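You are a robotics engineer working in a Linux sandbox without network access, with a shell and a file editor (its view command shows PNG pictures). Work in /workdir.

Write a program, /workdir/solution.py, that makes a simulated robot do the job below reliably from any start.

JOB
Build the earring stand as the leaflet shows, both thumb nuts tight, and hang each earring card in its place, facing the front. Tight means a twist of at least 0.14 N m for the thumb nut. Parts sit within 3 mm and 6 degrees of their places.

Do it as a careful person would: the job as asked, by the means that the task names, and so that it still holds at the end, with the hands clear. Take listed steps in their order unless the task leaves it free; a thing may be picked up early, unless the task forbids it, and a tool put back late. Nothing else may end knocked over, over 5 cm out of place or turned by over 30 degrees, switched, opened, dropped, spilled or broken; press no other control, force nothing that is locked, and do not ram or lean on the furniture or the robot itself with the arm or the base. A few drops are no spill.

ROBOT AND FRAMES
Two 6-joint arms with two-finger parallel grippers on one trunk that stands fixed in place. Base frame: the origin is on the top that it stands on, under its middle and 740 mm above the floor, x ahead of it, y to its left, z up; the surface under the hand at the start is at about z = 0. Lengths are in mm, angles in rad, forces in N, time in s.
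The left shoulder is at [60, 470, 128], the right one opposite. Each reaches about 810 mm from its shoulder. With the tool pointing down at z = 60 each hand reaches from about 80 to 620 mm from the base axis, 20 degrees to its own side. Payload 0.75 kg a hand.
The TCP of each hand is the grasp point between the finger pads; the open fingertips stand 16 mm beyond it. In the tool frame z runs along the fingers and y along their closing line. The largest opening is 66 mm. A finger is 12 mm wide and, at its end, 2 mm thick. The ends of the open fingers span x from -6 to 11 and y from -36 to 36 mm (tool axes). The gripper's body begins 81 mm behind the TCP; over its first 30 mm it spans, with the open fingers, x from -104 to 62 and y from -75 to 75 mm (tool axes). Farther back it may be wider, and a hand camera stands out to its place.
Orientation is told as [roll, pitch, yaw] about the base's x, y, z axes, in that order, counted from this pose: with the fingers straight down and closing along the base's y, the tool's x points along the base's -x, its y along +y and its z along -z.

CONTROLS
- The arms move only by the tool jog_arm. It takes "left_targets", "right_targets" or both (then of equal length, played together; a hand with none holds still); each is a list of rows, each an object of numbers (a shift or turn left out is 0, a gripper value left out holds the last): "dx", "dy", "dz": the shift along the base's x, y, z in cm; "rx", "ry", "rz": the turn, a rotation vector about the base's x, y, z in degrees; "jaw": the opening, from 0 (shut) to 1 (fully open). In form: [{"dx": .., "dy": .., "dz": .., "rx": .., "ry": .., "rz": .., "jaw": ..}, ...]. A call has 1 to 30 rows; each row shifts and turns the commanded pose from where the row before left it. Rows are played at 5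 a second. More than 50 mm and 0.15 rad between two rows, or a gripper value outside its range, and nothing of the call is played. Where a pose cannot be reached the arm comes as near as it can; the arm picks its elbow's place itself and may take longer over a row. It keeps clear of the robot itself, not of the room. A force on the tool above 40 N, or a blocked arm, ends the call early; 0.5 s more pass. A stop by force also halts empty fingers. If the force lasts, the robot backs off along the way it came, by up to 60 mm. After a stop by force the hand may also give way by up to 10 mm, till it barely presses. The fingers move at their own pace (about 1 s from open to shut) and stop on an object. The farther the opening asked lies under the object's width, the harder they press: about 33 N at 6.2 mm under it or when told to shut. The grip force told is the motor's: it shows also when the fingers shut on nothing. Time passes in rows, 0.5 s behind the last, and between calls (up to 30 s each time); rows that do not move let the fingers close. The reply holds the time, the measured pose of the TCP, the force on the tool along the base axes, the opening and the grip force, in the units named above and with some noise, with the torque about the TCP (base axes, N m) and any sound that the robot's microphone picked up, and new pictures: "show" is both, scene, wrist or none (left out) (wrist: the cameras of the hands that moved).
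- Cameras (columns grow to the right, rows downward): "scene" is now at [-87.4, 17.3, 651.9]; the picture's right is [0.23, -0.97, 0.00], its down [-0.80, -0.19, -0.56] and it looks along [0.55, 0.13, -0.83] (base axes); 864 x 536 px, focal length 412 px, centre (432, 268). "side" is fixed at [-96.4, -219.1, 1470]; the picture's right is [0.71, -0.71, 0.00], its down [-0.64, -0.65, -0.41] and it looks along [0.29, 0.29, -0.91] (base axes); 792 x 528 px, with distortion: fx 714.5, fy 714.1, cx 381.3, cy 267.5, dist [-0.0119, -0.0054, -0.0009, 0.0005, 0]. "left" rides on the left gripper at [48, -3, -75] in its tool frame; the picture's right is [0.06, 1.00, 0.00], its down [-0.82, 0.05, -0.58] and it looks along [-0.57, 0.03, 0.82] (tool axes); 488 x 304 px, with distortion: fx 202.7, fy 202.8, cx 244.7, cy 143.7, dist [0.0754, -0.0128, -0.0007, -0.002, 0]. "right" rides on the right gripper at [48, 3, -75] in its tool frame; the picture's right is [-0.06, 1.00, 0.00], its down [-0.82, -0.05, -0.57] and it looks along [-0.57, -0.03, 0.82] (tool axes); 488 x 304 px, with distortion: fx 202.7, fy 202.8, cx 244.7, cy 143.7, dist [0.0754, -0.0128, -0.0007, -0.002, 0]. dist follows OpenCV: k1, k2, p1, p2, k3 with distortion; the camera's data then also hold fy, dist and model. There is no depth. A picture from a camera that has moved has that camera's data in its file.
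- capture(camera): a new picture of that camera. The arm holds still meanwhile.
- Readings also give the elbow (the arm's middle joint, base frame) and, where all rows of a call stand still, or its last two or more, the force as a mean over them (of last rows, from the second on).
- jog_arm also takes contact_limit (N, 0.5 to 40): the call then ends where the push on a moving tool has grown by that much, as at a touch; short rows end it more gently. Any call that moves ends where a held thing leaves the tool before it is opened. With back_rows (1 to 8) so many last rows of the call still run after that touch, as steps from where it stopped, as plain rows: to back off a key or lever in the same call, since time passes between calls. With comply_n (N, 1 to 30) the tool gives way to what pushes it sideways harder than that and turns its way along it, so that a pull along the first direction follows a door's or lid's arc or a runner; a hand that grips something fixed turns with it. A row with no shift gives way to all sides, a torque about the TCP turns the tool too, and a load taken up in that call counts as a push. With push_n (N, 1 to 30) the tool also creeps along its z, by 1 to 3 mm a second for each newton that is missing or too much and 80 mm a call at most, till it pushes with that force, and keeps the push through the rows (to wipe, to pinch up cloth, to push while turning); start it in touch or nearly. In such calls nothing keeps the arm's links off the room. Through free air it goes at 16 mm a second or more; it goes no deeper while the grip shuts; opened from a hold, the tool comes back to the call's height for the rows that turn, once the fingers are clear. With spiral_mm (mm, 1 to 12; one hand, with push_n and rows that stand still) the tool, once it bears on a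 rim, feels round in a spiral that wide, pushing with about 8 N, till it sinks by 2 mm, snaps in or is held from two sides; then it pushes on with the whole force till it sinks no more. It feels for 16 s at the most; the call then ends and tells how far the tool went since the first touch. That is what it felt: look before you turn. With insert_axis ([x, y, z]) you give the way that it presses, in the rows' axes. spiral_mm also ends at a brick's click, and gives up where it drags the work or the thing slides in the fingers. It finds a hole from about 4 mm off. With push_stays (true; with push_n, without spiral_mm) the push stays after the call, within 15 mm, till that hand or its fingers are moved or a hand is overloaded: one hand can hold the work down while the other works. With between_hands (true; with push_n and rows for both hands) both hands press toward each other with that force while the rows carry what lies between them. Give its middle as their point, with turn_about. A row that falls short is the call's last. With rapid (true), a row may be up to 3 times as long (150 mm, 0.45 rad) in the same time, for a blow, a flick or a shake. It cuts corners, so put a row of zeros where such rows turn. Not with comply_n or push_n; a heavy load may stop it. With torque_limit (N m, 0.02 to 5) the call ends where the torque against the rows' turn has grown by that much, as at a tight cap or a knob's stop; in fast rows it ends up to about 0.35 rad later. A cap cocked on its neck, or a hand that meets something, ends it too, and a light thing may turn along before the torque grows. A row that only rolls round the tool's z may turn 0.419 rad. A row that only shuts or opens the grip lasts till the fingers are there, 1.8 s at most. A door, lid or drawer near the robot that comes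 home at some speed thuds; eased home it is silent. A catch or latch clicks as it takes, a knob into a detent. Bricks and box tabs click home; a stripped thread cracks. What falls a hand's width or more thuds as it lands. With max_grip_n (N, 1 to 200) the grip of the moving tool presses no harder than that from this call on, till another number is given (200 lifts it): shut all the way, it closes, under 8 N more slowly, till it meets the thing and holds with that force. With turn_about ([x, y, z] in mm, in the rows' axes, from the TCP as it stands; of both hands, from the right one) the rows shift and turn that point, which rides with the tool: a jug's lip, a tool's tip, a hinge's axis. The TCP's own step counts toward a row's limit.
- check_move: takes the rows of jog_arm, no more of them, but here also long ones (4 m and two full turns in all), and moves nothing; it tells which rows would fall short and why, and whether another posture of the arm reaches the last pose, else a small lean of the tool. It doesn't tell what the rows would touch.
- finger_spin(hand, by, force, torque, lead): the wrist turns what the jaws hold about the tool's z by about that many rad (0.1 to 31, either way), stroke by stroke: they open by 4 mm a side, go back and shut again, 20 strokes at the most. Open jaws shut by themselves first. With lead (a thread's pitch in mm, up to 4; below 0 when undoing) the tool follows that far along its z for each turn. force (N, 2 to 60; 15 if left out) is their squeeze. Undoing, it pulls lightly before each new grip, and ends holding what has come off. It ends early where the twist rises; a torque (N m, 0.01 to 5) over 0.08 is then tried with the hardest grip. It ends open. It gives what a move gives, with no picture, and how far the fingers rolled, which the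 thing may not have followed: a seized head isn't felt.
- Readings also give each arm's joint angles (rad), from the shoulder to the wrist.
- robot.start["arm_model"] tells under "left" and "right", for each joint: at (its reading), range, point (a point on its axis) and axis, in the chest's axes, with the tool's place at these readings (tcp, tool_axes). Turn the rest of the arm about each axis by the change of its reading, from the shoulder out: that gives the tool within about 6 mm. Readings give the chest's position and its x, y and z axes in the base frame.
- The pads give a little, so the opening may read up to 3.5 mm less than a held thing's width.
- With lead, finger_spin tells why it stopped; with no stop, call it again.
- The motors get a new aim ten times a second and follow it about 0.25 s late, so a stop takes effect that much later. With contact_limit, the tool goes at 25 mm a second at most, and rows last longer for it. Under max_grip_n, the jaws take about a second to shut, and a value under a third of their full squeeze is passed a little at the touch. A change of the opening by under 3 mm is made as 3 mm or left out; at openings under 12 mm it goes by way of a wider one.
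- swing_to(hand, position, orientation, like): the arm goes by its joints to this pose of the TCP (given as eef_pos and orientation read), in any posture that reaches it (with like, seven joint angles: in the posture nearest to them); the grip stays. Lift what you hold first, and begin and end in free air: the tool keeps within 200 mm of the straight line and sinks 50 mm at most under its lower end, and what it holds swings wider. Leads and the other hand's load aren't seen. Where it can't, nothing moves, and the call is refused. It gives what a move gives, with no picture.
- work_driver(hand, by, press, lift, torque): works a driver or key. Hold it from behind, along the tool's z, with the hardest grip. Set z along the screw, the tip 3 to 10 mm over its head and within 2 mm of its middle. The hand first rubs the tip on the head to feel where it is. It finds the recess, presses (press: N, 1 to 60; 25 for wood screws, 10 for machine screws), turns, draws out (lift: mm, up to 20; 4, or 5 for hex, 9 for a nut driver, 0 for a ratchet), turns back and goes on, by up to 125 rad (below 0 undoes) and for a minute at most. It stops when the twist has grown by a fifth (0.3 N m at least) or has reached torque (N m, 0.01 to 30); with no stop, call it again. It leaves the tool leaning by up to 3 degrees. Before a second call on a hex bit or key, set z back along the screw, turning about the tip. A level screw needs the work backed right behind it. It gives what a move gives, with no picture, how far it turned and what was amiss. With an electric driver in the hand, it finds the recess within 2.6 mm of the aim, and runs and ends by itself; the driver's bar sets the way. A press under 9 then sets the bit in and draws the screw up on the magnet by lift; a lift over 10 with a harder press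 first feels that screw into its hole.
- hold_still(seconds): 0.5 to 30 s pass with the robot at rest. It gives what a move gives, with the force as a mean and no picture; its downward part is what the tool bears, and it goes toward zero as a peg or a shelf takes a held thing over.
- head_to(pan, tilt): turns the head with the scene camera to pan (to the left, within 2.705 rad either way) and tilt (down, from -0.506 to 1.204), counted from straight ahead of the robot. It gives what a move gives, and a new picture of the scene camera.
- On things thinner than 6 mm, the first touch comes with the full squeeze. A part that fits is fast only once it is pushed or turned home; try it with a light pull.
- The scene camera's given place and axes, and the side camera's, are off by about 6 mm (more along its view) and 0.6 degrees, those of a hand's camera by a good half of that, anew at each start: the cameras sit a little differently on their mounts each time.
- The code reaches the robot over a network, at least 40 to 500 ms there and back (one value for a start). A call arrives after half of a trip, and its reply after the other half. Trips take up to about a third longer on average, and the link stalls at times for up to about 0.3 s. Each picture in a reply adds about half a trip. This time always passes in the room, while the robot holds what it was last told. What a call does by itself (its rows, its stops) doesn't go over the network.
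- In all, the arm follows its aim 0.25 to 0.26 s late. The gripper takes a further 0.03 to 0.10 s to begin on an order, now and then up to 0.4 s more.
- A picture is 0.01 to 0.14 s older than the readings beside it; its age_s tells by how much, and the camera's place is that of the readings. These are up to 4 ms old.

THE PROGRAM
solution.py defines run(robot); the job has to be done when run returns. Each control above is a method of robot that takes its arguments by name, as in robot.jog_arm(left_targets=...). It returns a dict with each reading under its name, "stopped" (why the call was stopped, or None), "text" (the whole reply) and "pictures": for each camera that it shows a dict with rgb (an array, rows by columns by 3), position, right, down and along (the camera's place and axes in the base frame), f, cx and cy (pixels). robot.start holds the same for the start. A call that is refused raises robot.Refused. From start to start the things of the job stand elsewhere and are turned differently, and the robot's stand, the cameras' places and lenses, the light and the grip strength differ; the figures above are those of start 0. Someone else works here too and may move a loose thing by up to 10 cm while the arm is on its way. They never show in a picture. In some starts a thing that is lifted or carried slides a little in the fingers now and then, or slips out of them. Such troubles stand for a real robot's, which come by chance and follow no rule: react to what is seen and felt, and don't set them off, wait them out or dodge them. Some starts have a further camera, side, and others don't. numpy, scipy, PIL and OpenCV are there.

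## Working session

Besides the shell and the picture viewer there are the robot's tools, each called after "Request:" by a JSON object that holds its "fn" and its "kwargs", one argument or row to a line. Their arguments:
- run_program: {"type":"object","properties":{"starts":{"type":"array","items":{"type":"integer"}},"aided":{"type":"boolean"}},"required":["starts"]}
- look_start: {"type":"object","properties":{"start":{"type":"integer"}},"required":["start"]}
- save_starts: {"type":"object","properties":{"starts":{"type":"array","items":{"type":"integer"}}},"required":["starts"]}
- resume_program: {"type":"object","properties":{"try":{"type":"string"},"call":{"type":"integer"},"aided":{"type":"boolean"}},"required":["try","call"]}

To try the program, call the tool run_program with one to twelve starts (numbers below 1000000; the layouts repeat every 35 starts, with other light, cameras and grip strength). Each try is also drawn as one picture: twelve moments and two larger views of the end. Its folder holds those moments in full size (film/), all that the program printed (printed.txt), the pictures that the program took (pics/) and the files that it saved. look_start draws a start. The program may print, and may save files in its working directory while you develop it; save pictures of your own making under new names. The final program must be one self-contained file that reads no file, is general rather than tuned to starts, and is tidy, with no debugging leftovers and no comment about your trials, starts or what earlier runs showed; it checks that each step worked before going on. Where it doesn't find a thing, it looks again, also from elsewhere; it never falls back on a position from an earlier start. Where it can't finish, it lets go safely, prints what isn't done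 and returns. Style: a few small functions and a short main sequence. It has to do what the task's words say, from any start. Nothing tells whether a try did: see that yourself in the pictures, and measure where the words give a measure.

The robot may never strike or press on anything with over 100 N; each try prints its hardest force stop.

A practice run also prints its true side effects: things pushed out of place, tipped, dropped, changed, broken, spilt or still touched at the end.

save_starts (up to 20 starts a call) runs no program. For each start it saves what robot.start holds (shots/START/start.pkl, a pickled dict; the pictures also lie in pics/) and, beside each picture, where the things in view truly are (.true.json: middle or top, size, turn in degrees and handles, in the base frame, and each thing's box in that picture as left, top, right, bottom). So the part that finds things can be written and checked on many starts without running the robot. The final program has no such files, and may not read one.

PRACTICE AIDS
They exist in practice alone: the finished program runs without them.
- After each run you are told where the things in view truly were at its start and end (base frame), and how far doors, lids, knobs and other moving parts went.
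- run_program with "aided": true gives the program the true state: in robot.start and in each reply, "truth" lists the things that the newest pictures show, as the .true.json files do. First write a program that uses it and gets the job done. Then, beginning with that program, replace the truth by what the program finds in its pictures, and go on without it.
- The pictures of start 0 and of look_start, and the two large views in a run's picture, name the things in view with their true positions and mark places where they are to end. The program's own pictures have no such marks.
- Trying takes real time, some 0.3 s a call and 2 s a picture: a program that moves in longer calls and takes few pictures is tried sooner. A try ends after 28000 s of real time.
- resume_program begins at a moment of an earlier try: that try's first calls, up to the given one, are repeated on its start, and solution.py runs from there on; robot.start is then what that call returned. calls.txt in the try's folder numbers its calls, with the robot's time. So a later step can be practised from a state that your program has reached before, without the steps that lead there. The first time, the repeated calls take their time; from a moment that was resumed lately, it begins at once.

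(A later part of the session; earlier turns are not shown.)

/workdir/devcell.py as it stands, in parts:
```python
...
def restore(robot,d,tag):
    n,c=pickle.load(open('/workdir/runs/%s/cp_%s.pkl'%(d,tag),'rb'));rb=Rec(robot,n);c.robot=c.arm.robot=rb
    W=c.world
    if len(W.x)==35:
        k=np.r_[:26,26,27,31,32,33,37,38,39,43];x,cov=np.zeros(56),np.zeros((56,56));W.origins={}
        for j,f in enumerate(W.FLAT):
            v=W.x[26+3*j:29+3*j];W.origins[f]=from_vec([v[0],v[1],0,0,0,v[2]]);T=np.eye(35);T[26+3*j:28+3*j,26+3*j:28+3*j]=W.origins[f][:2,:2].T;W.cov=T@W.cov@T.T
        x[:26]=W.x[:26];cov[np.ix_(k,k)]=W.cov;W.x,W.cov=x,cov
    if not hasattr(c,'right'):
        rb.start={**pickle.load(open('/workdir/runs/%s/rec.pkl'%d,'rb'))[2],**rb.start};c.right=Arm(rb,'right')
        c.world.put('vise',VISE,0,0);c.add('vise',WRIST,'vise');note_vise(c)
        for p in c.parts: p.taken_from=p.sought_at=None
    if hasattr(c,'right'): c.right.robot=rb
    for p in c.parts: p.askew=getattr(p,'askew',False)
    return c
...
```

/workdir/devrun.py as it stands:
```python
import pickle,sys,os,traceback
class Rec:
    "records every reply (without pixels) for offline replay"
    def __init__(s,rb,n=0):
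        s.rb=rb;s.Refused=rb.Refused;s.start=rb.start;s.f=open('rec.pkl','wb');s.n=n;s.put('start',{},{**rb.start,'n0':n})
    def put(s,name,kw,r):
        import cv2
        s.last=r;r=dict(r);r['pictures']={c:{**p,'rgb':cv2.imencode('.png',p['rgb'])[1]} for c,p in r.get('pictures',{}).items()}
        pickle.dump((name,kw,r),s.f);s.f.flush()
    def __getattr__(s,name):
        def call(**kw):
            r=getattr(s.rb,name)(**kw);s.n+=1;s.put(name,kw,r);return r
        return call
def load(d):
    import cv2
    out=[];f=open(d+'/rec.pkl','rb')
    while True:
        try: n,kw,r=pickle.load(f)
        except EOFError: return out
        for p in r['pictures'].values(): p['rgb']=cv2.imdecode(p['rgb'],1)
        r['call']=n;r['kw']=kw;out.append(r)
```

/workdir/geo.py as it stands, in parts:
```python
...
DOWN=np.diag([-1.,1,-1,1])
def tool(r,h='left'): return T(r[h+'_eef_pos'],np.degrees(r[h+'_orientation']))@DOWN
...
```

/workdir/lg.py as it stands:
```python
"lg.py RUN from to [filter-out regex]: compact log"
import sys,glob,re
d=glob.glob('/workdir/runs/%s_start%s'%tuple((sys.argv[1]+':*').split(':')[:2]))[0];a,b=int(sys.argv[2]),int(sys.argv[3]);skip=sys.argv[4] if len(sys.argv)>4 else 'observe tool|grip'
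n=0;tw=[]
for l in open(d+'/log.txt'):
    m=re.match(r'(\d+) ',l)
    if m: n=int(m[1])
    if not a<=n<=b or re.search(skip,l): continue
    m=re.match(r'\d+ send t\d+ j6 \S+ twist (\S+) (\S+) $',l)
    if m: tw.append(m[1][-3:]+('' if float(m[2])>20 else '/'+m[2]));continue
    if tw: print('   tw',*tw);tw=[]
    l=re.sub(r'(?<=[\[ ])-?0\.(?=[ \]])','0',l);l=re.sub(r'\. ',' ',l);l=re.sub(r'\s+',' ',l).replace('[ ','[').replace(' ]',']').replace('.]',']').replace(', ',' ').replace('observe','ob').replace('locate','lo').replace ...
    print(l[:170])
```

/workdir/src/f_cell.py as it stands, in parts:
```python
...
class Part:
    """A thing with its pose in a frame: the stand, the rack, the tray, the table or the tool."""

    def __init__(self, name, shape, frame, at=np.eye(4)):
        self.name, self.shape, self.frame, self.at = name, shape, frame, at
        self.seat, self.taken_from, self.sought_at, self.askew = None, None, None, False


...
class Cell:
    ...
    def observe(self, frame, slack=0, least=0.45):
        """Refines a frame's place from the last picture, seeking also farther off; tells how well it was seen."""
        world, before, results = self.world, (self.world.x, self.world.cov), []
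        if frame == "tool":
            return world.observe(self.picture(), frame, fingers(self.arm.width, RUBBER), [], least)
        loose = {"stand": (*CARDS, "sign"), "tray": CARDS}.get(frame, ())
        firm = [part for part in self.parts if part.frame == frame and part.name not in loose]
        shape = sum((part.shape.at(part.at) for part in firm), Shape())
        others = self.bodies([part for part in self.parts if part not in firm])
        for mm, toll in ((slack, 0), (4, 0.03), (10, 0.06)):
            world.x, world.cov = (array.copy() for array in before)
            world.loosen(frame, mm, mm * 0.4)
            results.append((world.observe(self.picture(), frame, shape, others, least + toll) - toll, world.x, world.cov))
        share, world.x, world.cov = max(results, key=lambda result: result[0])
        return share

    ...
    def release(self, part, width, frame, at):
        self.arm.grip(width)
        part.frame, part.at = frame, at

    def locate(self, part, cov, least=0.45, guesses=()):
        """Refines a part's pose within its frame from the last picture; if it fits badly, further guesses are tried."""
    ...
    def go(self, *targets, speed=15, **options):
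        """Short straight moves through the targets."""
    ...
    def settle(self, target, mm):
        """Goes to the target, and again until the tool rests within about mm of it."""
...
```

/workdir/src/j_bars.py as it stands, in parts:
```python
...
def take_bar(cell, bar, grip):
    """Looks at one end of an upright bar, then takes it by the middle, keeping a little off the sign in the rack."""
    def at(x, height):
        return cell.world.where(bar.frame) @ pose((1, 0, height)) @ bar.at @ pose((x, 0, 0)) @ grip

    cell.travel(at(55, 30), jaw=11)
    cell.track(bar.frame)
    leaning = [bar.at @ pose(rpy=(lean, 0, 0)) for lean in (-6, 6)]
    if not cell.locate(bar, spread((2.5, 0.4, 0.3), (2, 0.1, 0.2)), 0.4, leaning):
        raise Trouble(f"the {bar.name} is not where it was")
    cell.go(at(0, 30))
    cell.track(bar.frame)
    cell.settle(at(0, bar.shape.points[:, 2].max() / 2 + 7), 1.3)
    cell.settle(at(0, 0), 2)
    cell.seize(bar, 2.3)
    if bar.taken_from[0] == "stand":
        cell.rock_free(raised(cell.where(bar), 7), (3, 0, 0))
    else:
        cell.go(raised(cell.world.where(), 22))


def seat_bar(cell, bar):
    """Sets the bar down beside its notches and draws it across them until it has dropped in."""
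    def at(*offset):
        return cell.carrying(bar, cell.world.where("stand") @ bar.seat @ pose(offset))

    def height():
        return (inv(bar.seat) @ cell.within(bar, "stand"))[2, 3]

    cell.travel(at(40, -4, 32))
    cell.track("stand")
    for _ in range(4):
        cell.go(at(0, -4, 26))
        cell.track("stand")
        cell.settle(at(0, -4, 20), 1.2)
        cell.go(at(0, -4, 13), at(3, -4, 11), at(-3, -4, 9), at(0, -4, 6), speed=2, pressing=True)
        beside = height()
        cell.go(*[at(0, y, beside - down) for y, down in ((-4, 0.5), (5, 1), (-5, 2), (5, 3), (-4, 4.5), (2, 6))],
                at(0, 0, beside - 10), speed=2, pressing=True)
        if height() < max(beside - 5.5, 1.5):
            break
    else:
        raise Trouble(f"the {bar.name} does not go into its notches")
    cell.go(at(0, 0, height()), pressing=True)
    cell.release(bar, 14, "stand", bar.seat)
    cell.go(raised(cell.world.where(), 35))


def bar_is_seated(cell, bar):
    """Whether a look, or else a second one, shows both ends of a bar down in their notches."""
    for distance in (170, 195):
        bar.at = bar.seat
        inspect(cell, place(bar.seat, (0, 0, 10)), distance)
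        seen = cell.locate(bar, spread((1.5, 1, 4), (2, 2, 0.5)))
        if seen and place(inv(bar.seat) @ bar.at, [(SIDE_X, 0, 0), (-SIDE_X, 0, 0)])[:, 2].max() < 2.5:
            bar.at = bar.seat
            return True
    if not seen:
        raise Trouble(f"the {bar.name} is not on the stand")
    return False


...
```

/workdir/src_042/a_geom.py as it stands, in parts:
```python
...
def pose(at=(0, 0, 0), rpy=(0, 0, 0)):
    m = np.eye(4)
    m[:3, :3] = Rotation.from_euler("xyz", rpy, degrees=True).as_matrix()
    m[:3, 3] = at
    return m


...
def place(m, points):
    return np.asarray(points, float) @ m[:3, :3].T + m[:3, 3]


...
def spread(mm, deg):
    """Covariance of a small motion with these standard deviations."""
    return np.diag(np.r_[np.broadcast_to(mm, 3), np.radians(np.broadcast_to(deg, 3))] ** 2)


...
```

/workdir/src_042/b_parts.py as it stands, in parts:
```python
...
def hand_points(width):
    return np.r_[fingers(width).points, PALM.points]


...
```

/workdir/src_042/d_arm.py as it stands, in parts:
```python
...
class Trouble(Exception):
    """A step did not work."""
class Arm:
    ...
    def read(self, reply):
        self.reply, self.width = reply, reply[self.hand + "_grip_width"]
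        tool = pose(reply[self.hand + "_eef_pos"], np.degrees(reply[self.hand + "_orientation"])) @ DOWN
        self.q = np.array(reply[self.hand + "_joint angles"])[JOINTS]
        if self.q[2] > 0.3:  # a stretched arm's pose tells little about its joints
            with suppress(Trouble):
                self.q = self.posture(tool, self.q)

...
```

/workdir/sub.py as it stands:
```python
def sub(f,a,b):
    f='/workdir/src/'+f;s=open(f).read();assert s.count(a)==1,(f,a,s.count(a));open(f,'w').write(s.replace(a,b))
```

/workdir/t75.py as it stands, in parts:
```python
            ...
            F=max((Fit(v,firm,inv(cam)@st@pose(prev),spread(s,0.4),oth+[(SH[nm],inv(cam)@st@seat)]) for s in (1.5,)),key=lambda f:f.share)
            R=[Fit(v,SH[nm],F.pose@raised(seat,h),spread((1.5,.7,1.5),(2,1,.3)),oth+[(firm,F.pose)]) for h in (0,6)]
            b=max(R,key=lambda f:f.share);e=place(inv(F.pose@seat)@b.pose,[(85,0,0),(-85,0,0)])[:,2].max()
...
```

```bash
cd /workdir; export OMP_NUM_THREADS=1 OPENBLAS_NUM_THREADS=1; python3 - <<'E'
from sub import sub
sub('f_cell.py','''        loose = {"stand": (*CARDS, "sign"), "tray": CARDS}.get(frame, ())
        firm = [part for part in self.parts if part.frame == frame and part.name not in loose]
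''','''        firm = [part for part in self.parts if part.frame == frame and (part.firm or frame == "stray")]
''')
sub('f_cell.py','''    """A thing with its pose in a frame: the stand, the rack, the tray, the table or the tool."""
''','''    """A thing with its pose in a frame: the stand, the rack, the tray, the table or the tool.
    Only the firm ones, which can neither slide nor lean, serve to find that frame."""
''')
sub('f_cell.py','''self.name, self.shape, self.frame, self.at = name, shape, frame, at
''','''self.name, self.shape, self.frame, self.at, self.firm = name, shape, frame, at, name not in CARDS
''')
sub('j_bars.py','''    """Looks at one end of an upright bar, then takes it by the middle, keeping a little off the sign in the rack."""''','''    """Takes an upright bar by its middle, keeping a little off the sign in the rack."""''')
sub('j_bars.py','spread((2.5, 0.4, 0.3), (2, 0.1, 0.2))','spread((0.1, 0.4, 0.3), (2, 0.1, 0.2))')
sub('j_bars.py','''    """Sets the bar down beside its notches and draws it across them until it has dropped in."""''','''    """Sets the bar down astride the sides, beside their notches, and draws it across them until it has dropped in."""''')
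sub('j_bars.py','''        cell.settle(at(0, -4, 20), 1.2)
        cell.go(at(0, -4, 13), at(3, -4, 11), at(-3, -4, 9), at(0, -4, 6), speed=2, pressing=True)
        beside = height()
        cell.go(*[at(0, y, beside - down) for y, down in ((-4, 0.5), (5, 1), (-5, 2), (5, 3), (-4, 4.5), (2, 6))],
                at(0, 0, beside - 10), speed=2, pressing=True)
        if height() < max(beside - 5.5, 1.5):
            break
    else:
        raise Trouble(f"the {bar.name} does not go into its notches")
    cell.go(at(0, 0, height()), pressing=True)
    cell.release(bar, 14, "stand", bar.seat)
''','''        for x in (0, -2.5, 2.5, -5, 5, 0):
            cell.settle(at(x, -4, 20), 1.2)
            cell.go(at(x, -4, 13), at(x + 3, -4, 11), at(x - 3, -4, 9), at(x, -4, 6), speed=2, pressing=True)
            if height() < 11.3:
                break
        beside, strokes = height(), ((-4, 0.5), (5, 1), (-5, 2), (5, 3), (-4, 4.5), (2, 6), (0, 10))
        cell.go(*[at(x, y, beside - down) for y, down in strokes], speed=2, pressing=True)
        if height() < max(beside - 5.5, 1.5):
            break
    else:
        raise Trouble(f"the {bar.name} does not go into its notches")
    cell.go(at(x, 0, height()), pressing=True)
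    cell.release(bar, 14, "stand", bar.seat)
    bar.firm = False
''')
sub('j_bars.py','''        seen = cell.locate(bar, spread((1.5, 1, 4), (2, 2, 0.5)))
        if seen and place(inv(bar.seat) @ bar.at, [(SIDE_X, 0, 0), (-SIDE_X, 0, 0)])[:, 2].max() < 2.5:
            bar.at = bar.seat
''','''        seen = cell.locate(bar, spread((1.5, 0.7, 4), (2, 2, 0.3)))
        if seen and place(inv(bar.seat) @ bar.at, [(SIDE_X, 0, 0), (-SIDE_X, 0, 0)])[:, 2].max() < 3:
            bar.at, bar.firm = bar.seat, bar.name == "rail"
''')
import re
s=open('devcell.py').read().replace("p.askew=getattr(p,'askew',False)","p.askew=getattr(p,'askew',False);p.firm=getattr(p,'firm',p.name not in CARDS and (p.name,p.frame)!=('sign','stand'))");open('devcell.py','w').write(s)
E
sed -i 's/spread((1.5,.7,1.5),(2,1,.3)),oth+\[(firm,F.pose)\]) for h in (0,6)/spread((1.5,.7,4),(2,2,.3)),oth+[(firm,F.pose)]) for h in (0,)/; s/out.append(.*$/out.append("%.1f%s"%(e,"(T%d)"%T if T else ""))/' t75.py; python3 t75.py | cut -c10- | tr '\n' ';'; echo; n=$(grep "STEP 11" runs/045_start12/log.txt | cut -d' ' -f1); sed -n "/STEP 11/,\$p" runs/045_start12/log.txt | grep "Trouble\|NEAR\|HOLD\|FAR\|observe vise\|heard" | cut -c1-230; python3 lg.py 045:12 $n $((n+13)) "ob " | cut -c1-130
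```

```text
47 1.0 -0.2 0.1 0.3;48 0.6 0.2 0.7 0.6;49 0.3 -0.0 0.2 -0.0;50 0.7 -0.4 0.1 0.2;51 0.1 0.7 0.7 0.4;52 0.5 0.2 0.5 0.3;53 0.5 0.5 0.3 0.2;54 -0.0 0.1 -0.3 0.0;55 0.3 0.0 0.3 1.3;56 -0.1 -0.4 -0.1 -0.5;57 -0.7 -0.0 -0.2 -0.1;58 0.1 0.1 -0.4 0.0;1 0.2 0.5 0.1 0.1;10 0.2 -0.3 0.4 5.6(T6) 5.3(T6) -0.3;12 0.5 0.2 -0.4 -0.2;13 0.5 0.3 0.7 0.5;16 0.2 0.4 0.5 0.8;17 0.7 0.5 0.3 0.0;2 0.0 -0.1 0.1 -0.4;29 6.2(T6) 0.1 0.2 0.1;34 0.5 0.6 0.6 0.1;4 0.4 0.2 0.4 0.4;7 0.4 -0.0 6.3(T6) 3.9(T6) 4.1(T6) -2.1;9 0.5 0.8 0.5 0.7;
464 send t945 j6 -43 twist -0.07 0.0 stopped in row 16 (left hand): the held thing left the tool; the commanded  heard: thud
464 Trouble: a move was cut short: stopped in row 16 (left hand): the held thing left the tool; the commanded pose is now the measured one
487 FAR [0.48, 0.91, 0.62, 0.62, 0.62, 0.58, 0.61, 0.62, 0.61, 0.61, 0.59]
487 NEAR black 0 [0.0, 0.0, 0.0, 0.0, 0.0, 0.0, 0.0, 0.0, 0.0, 0.0, 0.0, 0.0, 0.0, 0.0] [423. 219.  21.] tilt 87 TRUE (array([1., 9., 0.]), 85)
500 FAR [0.47, 0.55, 0.57, 0.54, 0.62, 0.63, 0.91, 0.89, 0.51, 0.62, 0.62]
500 NEAR black 0 [0.0, 0.0, 0.0, 0.0, 0.0, 0.0, 0.0, 0.0, 0.0, 0.0, 0.0, 0.0, 0.0, 0.0] [423. 219.  22.] tilt 89 TRUE (array([1., 9., 1.]), 85)
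513 FAR [0.46, 0.89, 0.58, 0.56, 0.6, 0.63, 0.62, 0.63, 0.63]
513 NEAR black 0 [0.0, 0.0, 0.0, 0.0, 0.0, 0.0, 0.0, 0.0, 0.0, 0.0, 0.0, 0.0] [421. 218.  23.] tilt 88 TRUE (array([-1.,  8.,  2.]), 85)
526 FAR [0.45, 0.62, 0.62, 0.6, 0.68, 0.52, 0.5, 0.6, 0.59, 0.57, 0.59]
538 NEAR black 5 [0.62, 0.47, 0.53, 0.44, 0.7, 0.59, 0.59, 0.55, 0.58, 0.56, 0.59, 0.54, 0.54, 0.6] [134. 429.   1.] tilt 89 TRUE (array([-290.,  117., -116.]), 7)
555 FAR [0.58, 0.91, 0.54, 0.65, 0.63, 0.61, 0.65]
555 NEAR black 0 [0.0, 0.0, 0.0, 0.0, 0.0, 0.0, 0.0, 0.0, 0.0, 0.0] [423. 219.  22.] tilt 86 TRUE (array([1., 9., 1.]), 85)
555 Trouble: the black is not to be found
580 FAR [0.0, 0.4, 0.34, 0.5, 0.22, 0.6, 0.5, 0.51, 0.29, 0.38, 0.59]
594 NEAR black 5 [0.36, 0.27, 0.43, 0.45, 0.74, 0.21, 0.33, 0.48, 0.57, 0.52, 0.25, 0.26, 0.55, 0.3] [340.  27.  29.] tilt 7 TRUE (array([ 2.,  7., -2.]), 4)
610 FAR [0.0, 0.87, 0.74, 0.4, 0.4, 0.43, 0.71, 0.68, 0.37, 0.53, 0.57]
624 NEAR black 5 [0.43, 0.31, 0.91, 0.47, 0.41, 0.37, 0.36, 0.52, 0.44, 0.23, 0.29, 0.18, 0.29, 0.31] [343.  27.  28.] tilt 177 TRUE (array([35., 16., -3.]), 0)
632   observe vise 0.00 [ 0. -0. -0.] [ 0.  0. -0.]
632 Trouble: the vise is not where it was
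665 FAR [0.37, 0.32, 0.61, 1.17, 0.88, 0.26, 1.07, 1.2, 0.94, 1.2, 0.99]
679 NEAR black 5 [1.31, 0.6, 1.12, 0.98, 0.23, 0.28, 0.15, 0.88, 0.42, 0.89, 0.62, 0.58, 1.22, 1.2] [303. 184.  27.] tilt 81 TRUE (array([ 40., 108.,  -4.]), 4)
687   observe vise 0.00 [ 0. -0. -0.] [ 0.  0. -0.]
687 Trouble: the vise is not where it was
719 FAR [1.02, 0.73, 0.61, 1.05, 1.05, 1.09, 0.67, 0.54, 0.73, 0.43, 0.69]
719 NEAR black 0 [0.0, 0.0, 0.0, 0.0, 0.0, 0.0, 0.0, 0.0, 0.0, 0.0, 0.0, 0.0, 0.0, 0.0] [423. 218.  22.] tilt 86 TRUE (array([1., 8., 1.]), 85)
736 FAR [0.82, 0.88, 0.49, 0.57, 0.51, 0.57, 0.82, 0.91, 0.76, 0.51, 0.41]
736 NEAR black 0 [0.0, 0.0, 0.0, 0.0, 0.0, 0.0, 0.0, 0.0, 0.0, 0.0, 0.0, 0.0, 0.0, 0.0] [421. 218.  25.] tilt 83 TRUE (array([-1.,  8.,  4.]), 85)
751 FAR [0.75, 0.88, 0.61, 0.59, 0.61, 0.91, 0.54, 0.62, 0.55, 0.53, 0.65]
751 NEAR black 0 [0.0, 0.0, 0.0, 0.0, 0.0, 0.0, 0.0, 0.0, 0.0, 0.0, 0.0, 0.0, 0.0, 0.0] [422. 217.  28.] tilt 90 TRUE (array([0., 7., 7.]), 85)
766 FAR [0.71, 0.61, 0.72, 0.64, 0.72, 0.72, 0.54, 0.65, 0.69, 0.75, 0.64]
779 NEAR black 5 [0.6, 0.56, 0.64, 0.43, 0.45, 0.31, 0.19, 0.57, 0.55, 0.11, 0.62, 0.55, 0.12, 0.64] [ 99. 509.  24.] tilt 76 TRUE (array([-325.,  197.,  -93.]), 7)
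794 FAR [0.68, 0.95, 0.66, 0.62, 0.64, 0.65, 0.65, 0.5, 0.49, 0.5, 0.31]
794 NEAR black 0 [0.0, 0.0, 0.0, 0.0, 0.0, 0.0, 0.0, 0.0, 0.0, 0.0, 0.0, 0.0, 0.0, 0.0] [423. 218.  22.] tilt 88 TRUE (array([1., 8., 1.]), 85)
794 Trouble: the black is not to be found
819 FAR [0.98, 0.63, 0.6, 0.6, 0.39, 0.61, 0.67, 0.34, 0.58, 0.8, 0.5]
819 NEAR black 0 [0.0, 0.0, 0.0, 0.0, 0.0, 0.0, 0.0, 0.0, 0.0, 0.0, 0.0, 0.0, 0.0, 0.0] [422. 217.  23.] tilt 85 TRUE (array([0., 7., 2.]), 85)
834 FAR [0.93, 0.62, 0.6, 0.54, 0.59, 0.48, 0.61, 0.62, 0.45, 0.73, 0.58]
834 NEAR black 0 [0.0, 0.0, 0.0, 0.0, 0.0, 0.0, 0.0, 0.0, 0.0, 0.0, 0.0, 0.0, 0.0, 0.0] [422. 218.  24.] tilt 86 TRUE (array([-0.,  8.,  3.]), 85)
852 FAR [0.99, 0.73, 0.64, 0.51, 0.59, 0.64, 0.63, 0.98, 0.6, 0.56, 0.69]
852 NEAR black 0 [0.0, 0.0, 0.0, 0.0, 0.0, 0.0, 0.0, 0.0, 0.0, 0.0, 0.0, 0.0, 0.0, 0.0] [422. 218.  23.] tilt 86 TRUE (array([0., 8., 2.]), 85)
869 FAR [0.98, 0.8, 0.73, 0.74, 0.79, 0.74, 0.81, 0.62, 0.74, 0.64, 0.58]
869 NEAR black 0 [0.0, 0.0, 0.0, 0.0, 0.0, 0.0, 0.0, 0.0, 0.0, 0.0, 0.0, 0.0, 0.0, 0.0] [423. 219.  21.] tilt 87 TRUE (array([1., 9., 0.]), 85)
882 FAR [1.01, 0.65, 0.57, 0.64, 0.96, 0.65, 0.68, 0.48, 0.59, 0.51, 0.47]
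882 NEAR black 0 [0.0, 0.0, 0.0, 0.0, 0.0, 0.0, 0.0, 0.0, 0.0, 0.0, 0.0, 0.0, 0.0, 0.0] [424. 218.  23.] tilt 87 TRUE (array([2., 8., 2.]), 85)
882 Trouble: the black is not to be found
454 ob stand 0.68 [-0.7 0.3 1.3] [-0.1 0.1 0.2] 
454 lo cream stand True 0.74/65 [0.2 -0.3 0.2 7.4 -0.1 0.2] 
454 STEP 11 fit_card 
455 t929 r14 [283 -38 89] err [0.7 -0.1 3.5] [0 -0.2 0] F [-1.8 3.8 -0.2] w 26.0 
456 ob tray 0.73 [0.9 0.4 0.3] [-0.2 -0.3 -0.3] 
456 lo black tray True 0.71/52 [0 -3.3 0.2 4.3 0 0.1] 
457 t931 r3 [277 -35 70] err [-0.6 0.8 -4.3] [0.3 0.3 -0.1] F [1.6 -3.7 0.3] w 26.0 
458 t932 r1 [278 -35 73] err [0.2 1.2 -1.5] [0.4 0 -0.1] F [0.7 -1.1 -1.1] w 26.0 
459 t934 r1 [278 -37 76] err [0.7 -0.7 1.6] [-0.3 -0.3 0.4] F [0.8 -2.0 -0.6] w 26.0 
460 t935 r2 [277 -36 65] err [-0.6 0.6 1.4] [0 -0.2 0] F [-0.8 -0.8 1.1] w 26.0 
461 grip (0 200) 7.0 32.5 
462 t939 r10 [275 -35 78] err [-1.6 0.4 -2.5] [0.3 0.3 0.1] F [0.7 -1.5 -1.4] w 7.0 
463 t941 r3 [275 -36 84] err [-1.5 -0.4 -3] [0.2 0.2 -0.5] F [0.6 -1.5 -1.0] w 7.0 
464 send t945 j6 -43 twist -0.07 0.0 stopped in row 16 (left hand): the held thing left the tool; the commanded heard: thud 
464 Trouble: a move was cut short: stopped in row 16 (left hand): the held thing left the tool; the commanded pose is now the meas
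465 t946 r4 [420 202 198] err [0.9 -0.8 -1.7] [0.4 0.3 0.2] F [0.7 -0.4 -1.8] w 0.0 
466 grip (66.0,) 66.0 0.1 
467 t951 r13 [302 293 299] err [0.8 0.3 -1.3] [-0.2 -0.1 -0.1] F [1.7 -1.4 1.0] w 0.0 
```

```bash
cd /workdir; python3 lg.py 045:12 624 633 | cut -c1-130; python3 ov.py 045:12 632 679 677 485 c=2 s=1
```

```text
624 ob stand 0.00 [0 0 0] [0 0 0] 
624 ob rack 0.00 [0 0 0] [0 0 0] 
624 ob tray 0.34 [0 0 0] [0 0 0] 
624 NEAR black 5 [0.43 0.31 0.91 0.47 0.41 0.37 0.36 0.52 0.44 0.23 0.29 0.18 0.29 0.31] [343 27 28] tilt 177 TRUE (array([35. 16.
626 t1500 r15 [313 272 241] err [10.5 -19 -59.3] [1.6 -3.2 -159.8] F [1.5 -0.9 0.8] w 65.5 
   tw .03
631 t1514 r28 [216 137 267] err [63.6 81.3 -53.3] [37.6 -41.3 -84.9] F [0.7 -1.7 1.8] w 65.5 
632 ob vise 0.00 [0 0 0] [0 0 0] 
632 Trouble: the vise is not where it was 
633 t1518 r4 [259 200 240] err [52.6 49.7 -46.7] [27.4 -32.9 -64.1] F [-1.2 -0.1 0.3] w 65.5 
```

View /workdir/v/a.png

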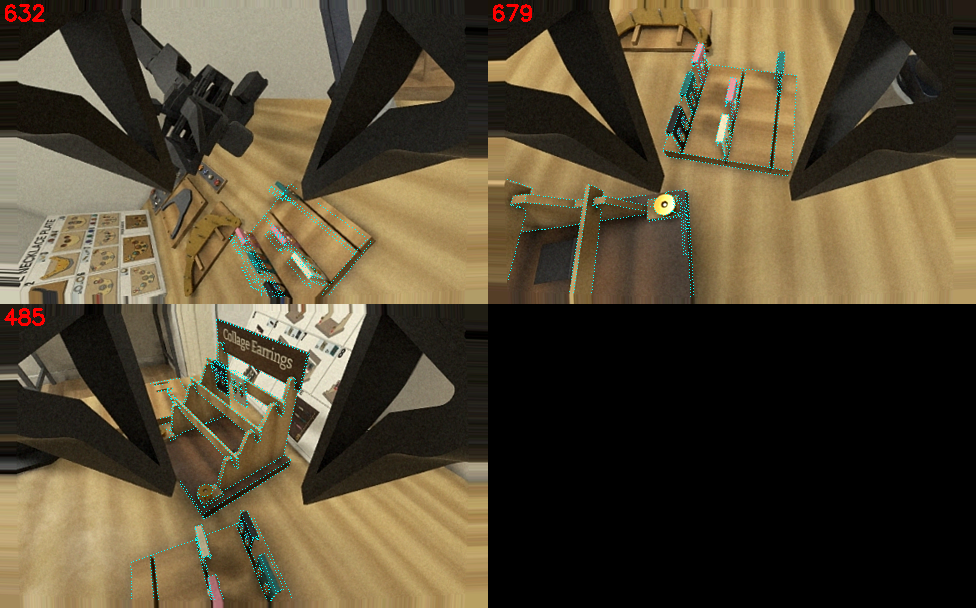

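```bash
cd /workdir; python3 - <<'E'
from dev import *
from devrun import load
L=load('runs/045_start12')
print(L[0].get('arm_model',L[1].get('arm_model'))['left']['range'])
for n in range(620,636): r=L[n];print(n,r['left_joint angles'],r['right_eef_pos'])
import re
for d in sorted(glob.glob('runs/04[25]_start*')):
    b=[l.split()[0] for l in open(d+'/log.txt') if ' rows ' in l and max(abs(float(v)) for v in re.findall(r'\[([^\]]*)',l)[2].split())>6]
    if b: print(d,b)
E
```

```text
[[-3.05433, 3.05433], [-1.81514, 1.22173], [0.0, 0.0], [0.03491, 3.10669], [-3.05433, 3.05433], [-1.8326, 2.19911], [-3.05433, 3.05433]]
620 [1.075, 0.703, 0.0, 1.115, -0.194, 1.164, -1.325] [328.3, -448.2, 240.4]Traceback (most recent call last):
  File "<stdin>", line 5, in <module>
KeyError: 'left_joint angles'
```

```bash
cd /workdir; python3 - <<'E'
from dev import *
from devrun import load
L=load('runs/045_start12')
for n in range(620,636):
    r=L[n]
    if 'left_joint angles' in r: print(n,r['left_joint angles'],r['right_eef_pos'])
import re
for d in sorted(glob.glob('runs/04[25]_start*')):
    b=[l.split()[0] for l in open(d+'/log.txt') if ' rows ' in l and max(abs(float(v)) for v in re.findall(r'\[([^\]]*)',l)[2].split())>6]
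    if b: print(d,b)
print([l for l in L[626]['text'].split('\n') if 'row' in l][:3], L[625]['text'][:300])
E
sed -n '/^617 /,/^626 /p' runs/045_start12/log.txt | grep rows | cut -c1-110
```

```text
620 [1.075, 0.703, 0.0, 1.115, -0.194, 1.164, -1.325] [328.3, -448.2, 240.4]
622 [1.052, 0.855, 0.0, 0.869, -0.099, 1.309, -3.053] [328.3, -448.2, 240.4]
623 [1.045, 0.826, 0.0, 0.881, -0.042, 1.353, -0.07] [328.3, -448.2, 240.4]
625 [0.77, 0.017, 0.0, 1.637, 0.021, 1.452, -2.297] [328.3, -448.2, 240.4]
626 [0.644, -0.148, 0.0, 1.696, 0.031, 1.562, -2.21] [328.3, -448.2, 240.4]
627 [0.644, -0.148, 0.0, 1.696, 0.031, 1.562, -2.21] [328.2, -447.7, 240.4]
628 [0.644, -0.15, 0.0, 1.698, 0.031, 1.562, -2.21] [218.4, 29.6, 243.0]
629 [0.644, -0.15, 0.0, 1.698, 0.031, 1.562, -2.21] [218.0, 29.4, 242.5]
630 [0.658, -0.126, 0.0, 1.714, 0.021, 1.532, -3.054] [218.5, 29.3, 241.1]
631 [1.246, -0.398, 0.0, 2.007, -0.286, 0.845, -1.079] [218.1, 29.2, 240.3]
633 [0.834, -0.44, 0.0, 2.08, 0.213, 0.927, -3.061] [217.8, 29.2, 240.0]
634 [0.834, -0.44, 0.0, 2.08, 0.213, 0.927, -3.061] [217.7, 29.2, 239.9]
635 [0.834, -0.44, 0.0, 2.08, 0.209, 0.934, -3.061] [217.7, 29.2, 239.8]
runs/045_start12 ['528', '530', '532', '535', '537', '540', '542', '545', '548', '551', '554', '558', '560', '562', '564', '566', '568', '570', '572', '574', '576', '579', '582', '584', '587', '590', '593', '596', '598', '601', '604', '606', '609', '612', '614', '617', '620', '623', '626', '631', '633', '636', '641', '644', '647', '650', '653', '655', '658', '661', '664', '667', '669', '672', '675', '678', '681', '686', '688', '690', '695', '697', '699', '702', '705', '708', '711', '714', '716', '718', '721', '723', '726', '729', '732', '735', '738', '741', '744', '746', '748', '750', '753', '756', '759', '761', '763', '765',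 '768', '771', '774', '776', '778', '781', '784', '787', '789', '791', '793', '797', '799', '801', '803', '805', '808', '810', '812', '814', '816', '818', '821', '824', '827', '829', '831', '833', '836', '839', '842', '845', '848', '851', '854', '856', '859', '862', '865', '868', '871', '873', '875', '877', '879', '881']
runs/045_start29 ['742', '744', '746', '748', '750', '753', '755', '758', '761', '764', '767', '770', '772', '775', '778', '781', '785', '787', '789', '792', '795', '798', '801', '803', '806', '809', '812', '815', '817', '820', '823', '826', '829', '857', '859', '861', '863', '865', '868', '870', '873', '876', '879', '882', '885', '887', '890', '893', '896', '900', '902', '904', '907', '910', '913', '916', '918', '921', '924', '927', '929', '932', '934', '937', '939', '941', '943', '945', '948', '951', '954', '957', '960', '963', '966', '969', '972']
[] time: 1498.2
left_eef_pos: [323.2, 208.8, 202.7]
left_orientation: [0.04, 0.007, -3.063]
left_force: [1.6, -1.8, 1.4]
left_torque: [-0.02, -0.02, -0.06]
left_grip_width: 65.5
left_finger_force: 0.0
left_joint angles: [0.77, 0.017, 0.0, 1.637, 0.021, 1.452, -2.297]
left_elbow: [106.0, 424.9, 426.9]
r
617 l t1459 rows 29 [350.   9.  55.] err [ 27.4 -30.9 -51.8] [   2.9  -14.8 -113.4] F [4.4, -3.2, 0.6] w 65.3 
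620 l t1467 rows 31 [359.  -8.  51.] err [ 48.3 -11.  -55.6] [  29.9   -1.7 -160.4] F [6.1, -1.5, 2.6] w 65.3 
623 l t1478 rows 36 [355. -23.  48.] err [ 14.4 -17.8 -62. ] [   8.3   -7.9 -158.8] F [-1.1, -0.1, 0.1] w 65.5
626 l t1500 rows 15 [313. 272. 241.] err [ 10.5 -19.  -59.3] [   1.6   -3.2 -159.8] F [1.5, -0.9, 0.8] w 65.5 
```

```bash
cd /workdir; python3 - <<'E'
from dev import *
from devrun import load
for d,a,b in (('12',523,531),('29',738,745)):
    L=load('runs/045_start'+d)
    for n in range(a,b):
        r=L[n]
        if 'left_joint angles' in r: print(n,r['left_joint angles'],r['left_eef_pos'],r['stopped'],[l[:200] for l in r['text'].split('\n') if ':' not in l[:22]])
E
sed -n '/^523 /,/^531 /p' runs/045_start12/log.txt | grep rows | cut -c1-110;sed -n '/^738 /,/^745 /p' runs/045_start29/log.txt | grep rows | cut -c1-110; cat devrun.py | head -30
```

```text
523 [0.361, -0.457, 0.0, 2.042, -0.145, 1.557, 1.653] [276.9, 418.7, 222.0] None ["left joints allow a turn about the tool's z of: [4.712, -1.396]"]
525 [0.115, -0.059, 0.0, 1.674, -0.093, 1.623, 2.456] [382.5, 451.7, 219.7] None ["left joints allow a turn about the tool's z of: [5.411, -0.524]"]
527 [0.143, -0.597, 0.0, 2.396, -0.045, 1.33, -1.115] [234.7, 453.5, 142.3] None ["left joints allow a turn about the tool's z of: [1.92, -4.189]"]
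528 [0.161, -0.894, 0.0, 2.665, -0.017, 1.304, -2.744] [169.5, 455.6, 103.0] None ["left hand out of reach, approached as far as the arm can: row 14 (row 14: the arm would meet the robot's body; short by 4.0 mm and 0.087 rad)", "left joints allow a turn about the tool's z of: [0.175, 0.0]"]
530 [-0.166, -0.796, 0.0, 2.628, 0.049, 1.346, -2.431] [169.8, 478.6, 103.0] None ["left hand out of reach, approached as far as the arm can: row 7 (row 7: the arm would meet the robot's body; short by 4.0 mm and 0.087 rad)", "left joints allow a turn about the tool's z of: [0.0, -1.92]"]
739 [-0.098, -0.326, 0.0, 1.981, 0.002, 1.588, 2.726] [297.9, 493.2, 207.3] None ["left joints allow a turn about the tool's z of: [5.76, -0.175]"]
741 [-1.093, -0.859, 0.0, 2.522, 0.122, 1.562, -0.845] [125.0, 542.6, 144.0] None ["left joints allow a turn about the tool's z of: [2.094, -3.84]"]
742 [-1.403, -0.878, 0.0, 2.566, 0.12, 1.541, -1.508] [98.5, 552.3, 132.7] None ["left hand out of reach, approached as far as the arm can: row 6 (row 6: the arm would meet the robot's body; short by 5.0 mm and 0.052 rad)", "left joints allow a turn about the tool's z of: [1.571, -4.538]"]
744 [-1.737, -1.211, 0.0, 2.615, 0.183, 1.689, -0.588] [88.2, 520.4, 143.1] None ["left hand out of reach, approached as far as the arm can: row 16 (row 16: the arm would meet the robot's body; short by 4.0 mm and 0.017 rad)", "left joints allow a turn about the tool's z of: [0.0, -0.175]"]
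523 l t1162 rows 15 [277. 419. 222.] err [ 0.7 -1.  -0.4] [ 0.   0.1 -0.2] F [-1.3, 1.2, -1.4] w 65.5 
525 l t1166 rows 9 [382. 452. 220.] err [-1.   1.1 -1.8] [0.1 0.3 0. ] F [-1.3, 0.8, -0.7] w 65.5 
528 l t1197 rows 45 [169. 456. 103.] err [5.4 1.4 9. ] [-0.6 -0.5  6.4] F [0.5, 1.0, 0.7] w 65.5 
530 l t1200 rows 6 [170. 479. 103.] err [ 7.4 -7.  15.2] [ 2.2 -1.6 -7.8] F [0.0, -0.3, -0.1] w 65.5 
739 l t1392 rows 6 [298. 493. 207.] err [-0.9 -0.2 -0.3] [-0.  -0.3 -0. ] F [-1.9, -0.6, -1.0] w 65.9 
742 l t1410 rows 46 [ 99. 552. 133.] err [ 48.  -15.1  23.3] [-7.3  5.4 36.6] F [1.0, 0.3, 1.6] w 65.9 
744 l t1414 rows 12 [ 88. 520. 143.] err [ 51.6 -11.3  31.5] [-8.  -4.7 34.8] F [0.7, 8.2, 3.9] w 65.6 
import pickle,sys,os,traceback
class Rec:
    "records every reply (without pixels) for offline replay"
    def __init__(s,rb,n=0):
        s.rb=rb;s.Refused=rb.Refused;s.start=rb.start;s.f=open('rec.pkl','wb');s.n=n;s.put('start',{},{**rb.start,'n0':n})
    def put(s,name,kw,r):
        import cv2
        s.last=r;r=dict(r);r['pictures']={c:{**p,'rgb':cv2.imencode('.png',p['rgb'])[1]} for c,p in r.get('pictures',{}).items()}
        pickle.dump((name,kw,r),s.f);s.f.flush()
    def __getattr__(s,name):
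        def call(**kw):
            r=getattr(s.rb,name)(**kw);s.n+=1;s.put(name,kw,r);return r
        return call
def load(d):
    import cv2
    out=[];f=open(d+'/rec.pkl','rb')
    while True:
        try: n,kw,r=pickle.load(f)
        except EOFError: return out
        for p in r['pictures'].values(): p['rgb']=cv2.imdecode(p['rgb'],1)
        r['call']=n;r['kw']=kw;out.append(r)
```

```bash
cd /workdir; python3 - <<'E'
import glob,pickle,re,numpy as np
for d in sorted(glob.glob('runs/04[25]_start*')+glob.glob('runs/039_start*')):
    f=open(d+'/rec.pkl','rb');n=0;hits=[];Q=[]
    while True:
        try: nm,kw,r=pickle.load(f)
        except EOFError: break
        t=[l for l in r.get('text','').split('\n') if 'reach' in l or 'short' in l]
        if t: hits.append((n,t[0][:5]+t[0][55:135]))
        if 'left_joint angles' in r: Q.append((r['left_joint angles'][3],*r['left_eef_pos']))
        n+=1
    Q=np.array(Q);print(d[5:],Q[Q[:,0].argmax()].round(2),len(hits),hits[:1]) if hits or Q[:,0].max()>2.3 else None
E
sed -n '/^PALM/,/^def hand_points/p' src/b_parts.py | head; grep -n "PALM =" -B22 -A8 src/*.py | cut -d- -f3- | cut -c1-170 | tail -34
```

```text
039_start35 [  2.44 353.2  373.5   38.6 ] 0 []
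039_start37 [  2.5 128.5 273.   65.2] 0 []
039_start38 [  2.35 302.4  416.5   74.2 ] 0 []
039_start39 [  2.34 323.8  474.9   73.3 ] 0 []
039_start40 [  2.35 300.8  372.3   76.6 ] 0 []
039_start41 [  2.65 264.9  359.1   46.4 ] 0 []
039_start42 [  2.31 381.5  343.    45.4 ] 0 []
039_start45 [  2.57 249.6  505.1   72.6 ] 0 []
042_start47 [  2.56 242.3  470.1   74.4 ] 0 []
042_start48 [  2.32 243.   275.1   45.2 ] 0 []
042_start49 [  2.5 169.5 285.   44.1] 0 []
042_start50 [  2.58 235.6  353.9   76.7 ] 0 []
042_start51 [  2.36 301.1  409.4   74.8 ] 0 []
042_start52 [  2.61 215.3  438.8   74.6 ] 0 []
042_start53 [  2.4 282.8 416.6  75.2] 0 []
042_start55 [  2.58 246.6  490.9   73.2 ] 0 []
042_start56 [  2.55 255.4  498.9   73.9 ] 0 []
042_start58 [  2.51 265.9  487.    72.8 ] 0 []
045_start10 [  2.57 250.7  505.7   74.4 ] 0 []
045_start12 [  2.66 169.5  455.6  103.  ] 121 [(528, "left n: row 14 (row 14: the arm would meet the robot's body; short by 4.0 mm and 0.08")]
045_start16 [  2.35 325.5  475.7   75.3 ] 0 []
045_start17 [  2.61 214.   439.8   76.4 ] 0 []
045_start2 [  2.5 126.8 261.1  44. ] 0 []
045_start29 [  2.62  87.1  523.3  140.6 ] 80 [(742, "left n: row 6 (row 6: the arm would meet the robot's body; short by 5.0 mm and 0.052 ")]
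045_start4 [  2.34 324.7  474.1   72.7 ] 0 []
045_start7 [  2.55 233.1  347.6   88.6 ] 0 []
045_start9 [  2.4 343.3 350.3  71.8] 0 []
PALM = (box(-40, 40, -75, 75, -90, -81, MASK) + box(-104, -40, -38, 38, -90, -81, MASK)
        + box(30, 66, -24, 24, -70, -60, MASK))
BASE, SIDE, RACK = base_shape(), side_shape(), rack_shape()
TRAY, CARDS = tray_shape(), {colour: card_shape(colour) for colour in CARD_COLOURS}
NUT_FAR = plate(circle(0, 0, 10.5, 24), 2, 3.5, 12, BRASS) + patch(circle(0, 0, 2.75), 12, HOLE)
NUT = Shape(plate(circle(0, 0, 11, 24), 2, 4, 12.8, MIRROR).faces) + patch(circle(0, 0, 10.9, 24), 13, MIRROR)
WHOLE_NUT = (plate(circle(0, 0, 10.9, 24), 2, 4, 13, MIRROR) + plate(circle(0, 0, 5.5), 2, 0, 4, MIRROR)
             + patch(circle(0, 0, 2.6), 13, HOLE) + patch(circle(0, 0, 2.6), 0, HOLE).at(pose(rpy=(180, 0, 0))))
LEAFLET = box(-205, 205, 0, 1.5, 0, 310, PAPER).at(pose(rpy=(-33, 0, 0)))
RAIL, SIGN = bar_shape(20, BIRCH), bar_shape(46, WALNUT)
        shape += patch(rectangle(-78, 78, y - 2.4, y + 2.4), 18, SHADE)
    return shape


@lru_cache(64)
def fingers(width, colour=MASK):
    """Both fingers in the tool frame: all of them as a mask, or their tapered ends to be fitted."""
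    rings = [(-0.9, 9.1, 0.07, 1.3, 15.3), (-17.4, 18.7, 4.7, 22.4, -32), (-26, 27, 7, 28, -56), (-22, 22, 5, 28, -80)]
    shape = Shape()
    for sign in (-1, 1):
        ends = [[(x, sign * (y + width / 2), r[4]) for x, y in rectangle(*r[:4])] for r in rings]
        for lower, upper in zip(ends, ends[1:] if colour == MASK else ends[1:2]):
            shape += loft(lower, upper, colour)
    shape.edges = [e for e in shape.edges if e[:2, 2].max() > 0
                   and not any(p[0] > 15 and abs(p[1]) < width / 2 + 10 for p in e[:2])]
    return shape


def hand_points(width):
    return np.r_[fingers(width).points, PALM.points]


75, 75, -90, -81, MASK) + box(-104, -40, -38, 38, -90, -81, MASK)
        + box(30, 66, -24, 24, -70, -60, MASK))
BASE, SIDE, RACK = base_shape(), side_shape(), rack_shape()
TRAY, CARDS = tray_shape(), {colour: card_shape(colour) for colour in CARD_COLOURS}
NUT_FAR = plate(circle(0, 0, 10.5, 24), 2, 3.5, 12, BRASS) + patch(circle(0, 0, 2.75), 12, HOLE)
NUT = Shape(plate(circle(0, 0, 11, 24), 2, 4, 12.8, MIRROR).faces) + patch(circle(0, 0, 10.9, 24), 13, MIRROR)
WHOLE_NUT = (plate(circle(0, 0, 10.9, 24), 2, 4, 13, MIRROR) + plate(circle(0, 0, 5.5), 2, 0, 4, MIRROR)
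             + patch(circle(0, 0, 2.6), 13, HOLE) + patch(circle(0, 0, 2.6), 0, HOLE).at(pose(rpy=(180, 0, 0))))
LEAFLET = box(-205, 205, 0, 1.5, 0, 310, PAPER).at(pose(rpy=(-33, 0, 0)))
```

```bash
cd /workdir; python3 - <<'E'
from dev import *
for d in sorted(glob.glob('runs/04[25]_start*')+glob.glob('runs/039_start*')):
    f=open(d+'/rec.pkl','rb');n=0;hits=[];Q=[]
    while True:
        try: nm,kw,r=pickle.load(f)
        except EOFError: break
        if 'left_eef_pos' in r:
            m=pose(r['left_eef_pos'],np.degrees(r['left_orientation']))@DOWN;P=place(m,hand_points(r['left_grip_width']));g=norm(P[:,:2]-(60,470),axis=1);k=g.argmin()
            (hits if 'meet the robot' in r['text'] else Q).append((round(g[k]),round(P[k,2]),n))
        n+=1
    if hits or min(Q)[0]<125: print(d[5:],min(Q),sorted(hits)[::-1][:6])
E
```

```text
039_start35 (118, 322, 133) []
039_start37 (101, 153, 52) []
039_start38 (124, 268, 413) []
039_start41 (99, 129, 628) []
039_start45 (112, 160, 425) []
042_start47 (113, 158, 365) []
042_start49 (105, 126, 154) []
042_start50 (115, 160, 386) []
042_start52 (91, 133, 373) []
042_start55 (115, 137, 31) []
042_start56 (115, 160, 415) []
042_start58 (121, 151, 371) []
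045_start10 (113, 159, 387) []
045_start12 (25, 182, 535) [(41, 197, 530), (16, 205, 532), (1, 186, 528)]
045_start17 (89, 135, 376) []
045_start2 (101, 154, 57) []
045_start29 (0, 238, 750) [(22, 217, 857), (19, 218, 742), (1, 217, 861), (1, 206, 744), (1, 193, 859), (0, 222, 746)]
045_start34 (101, 353, 680) []
```

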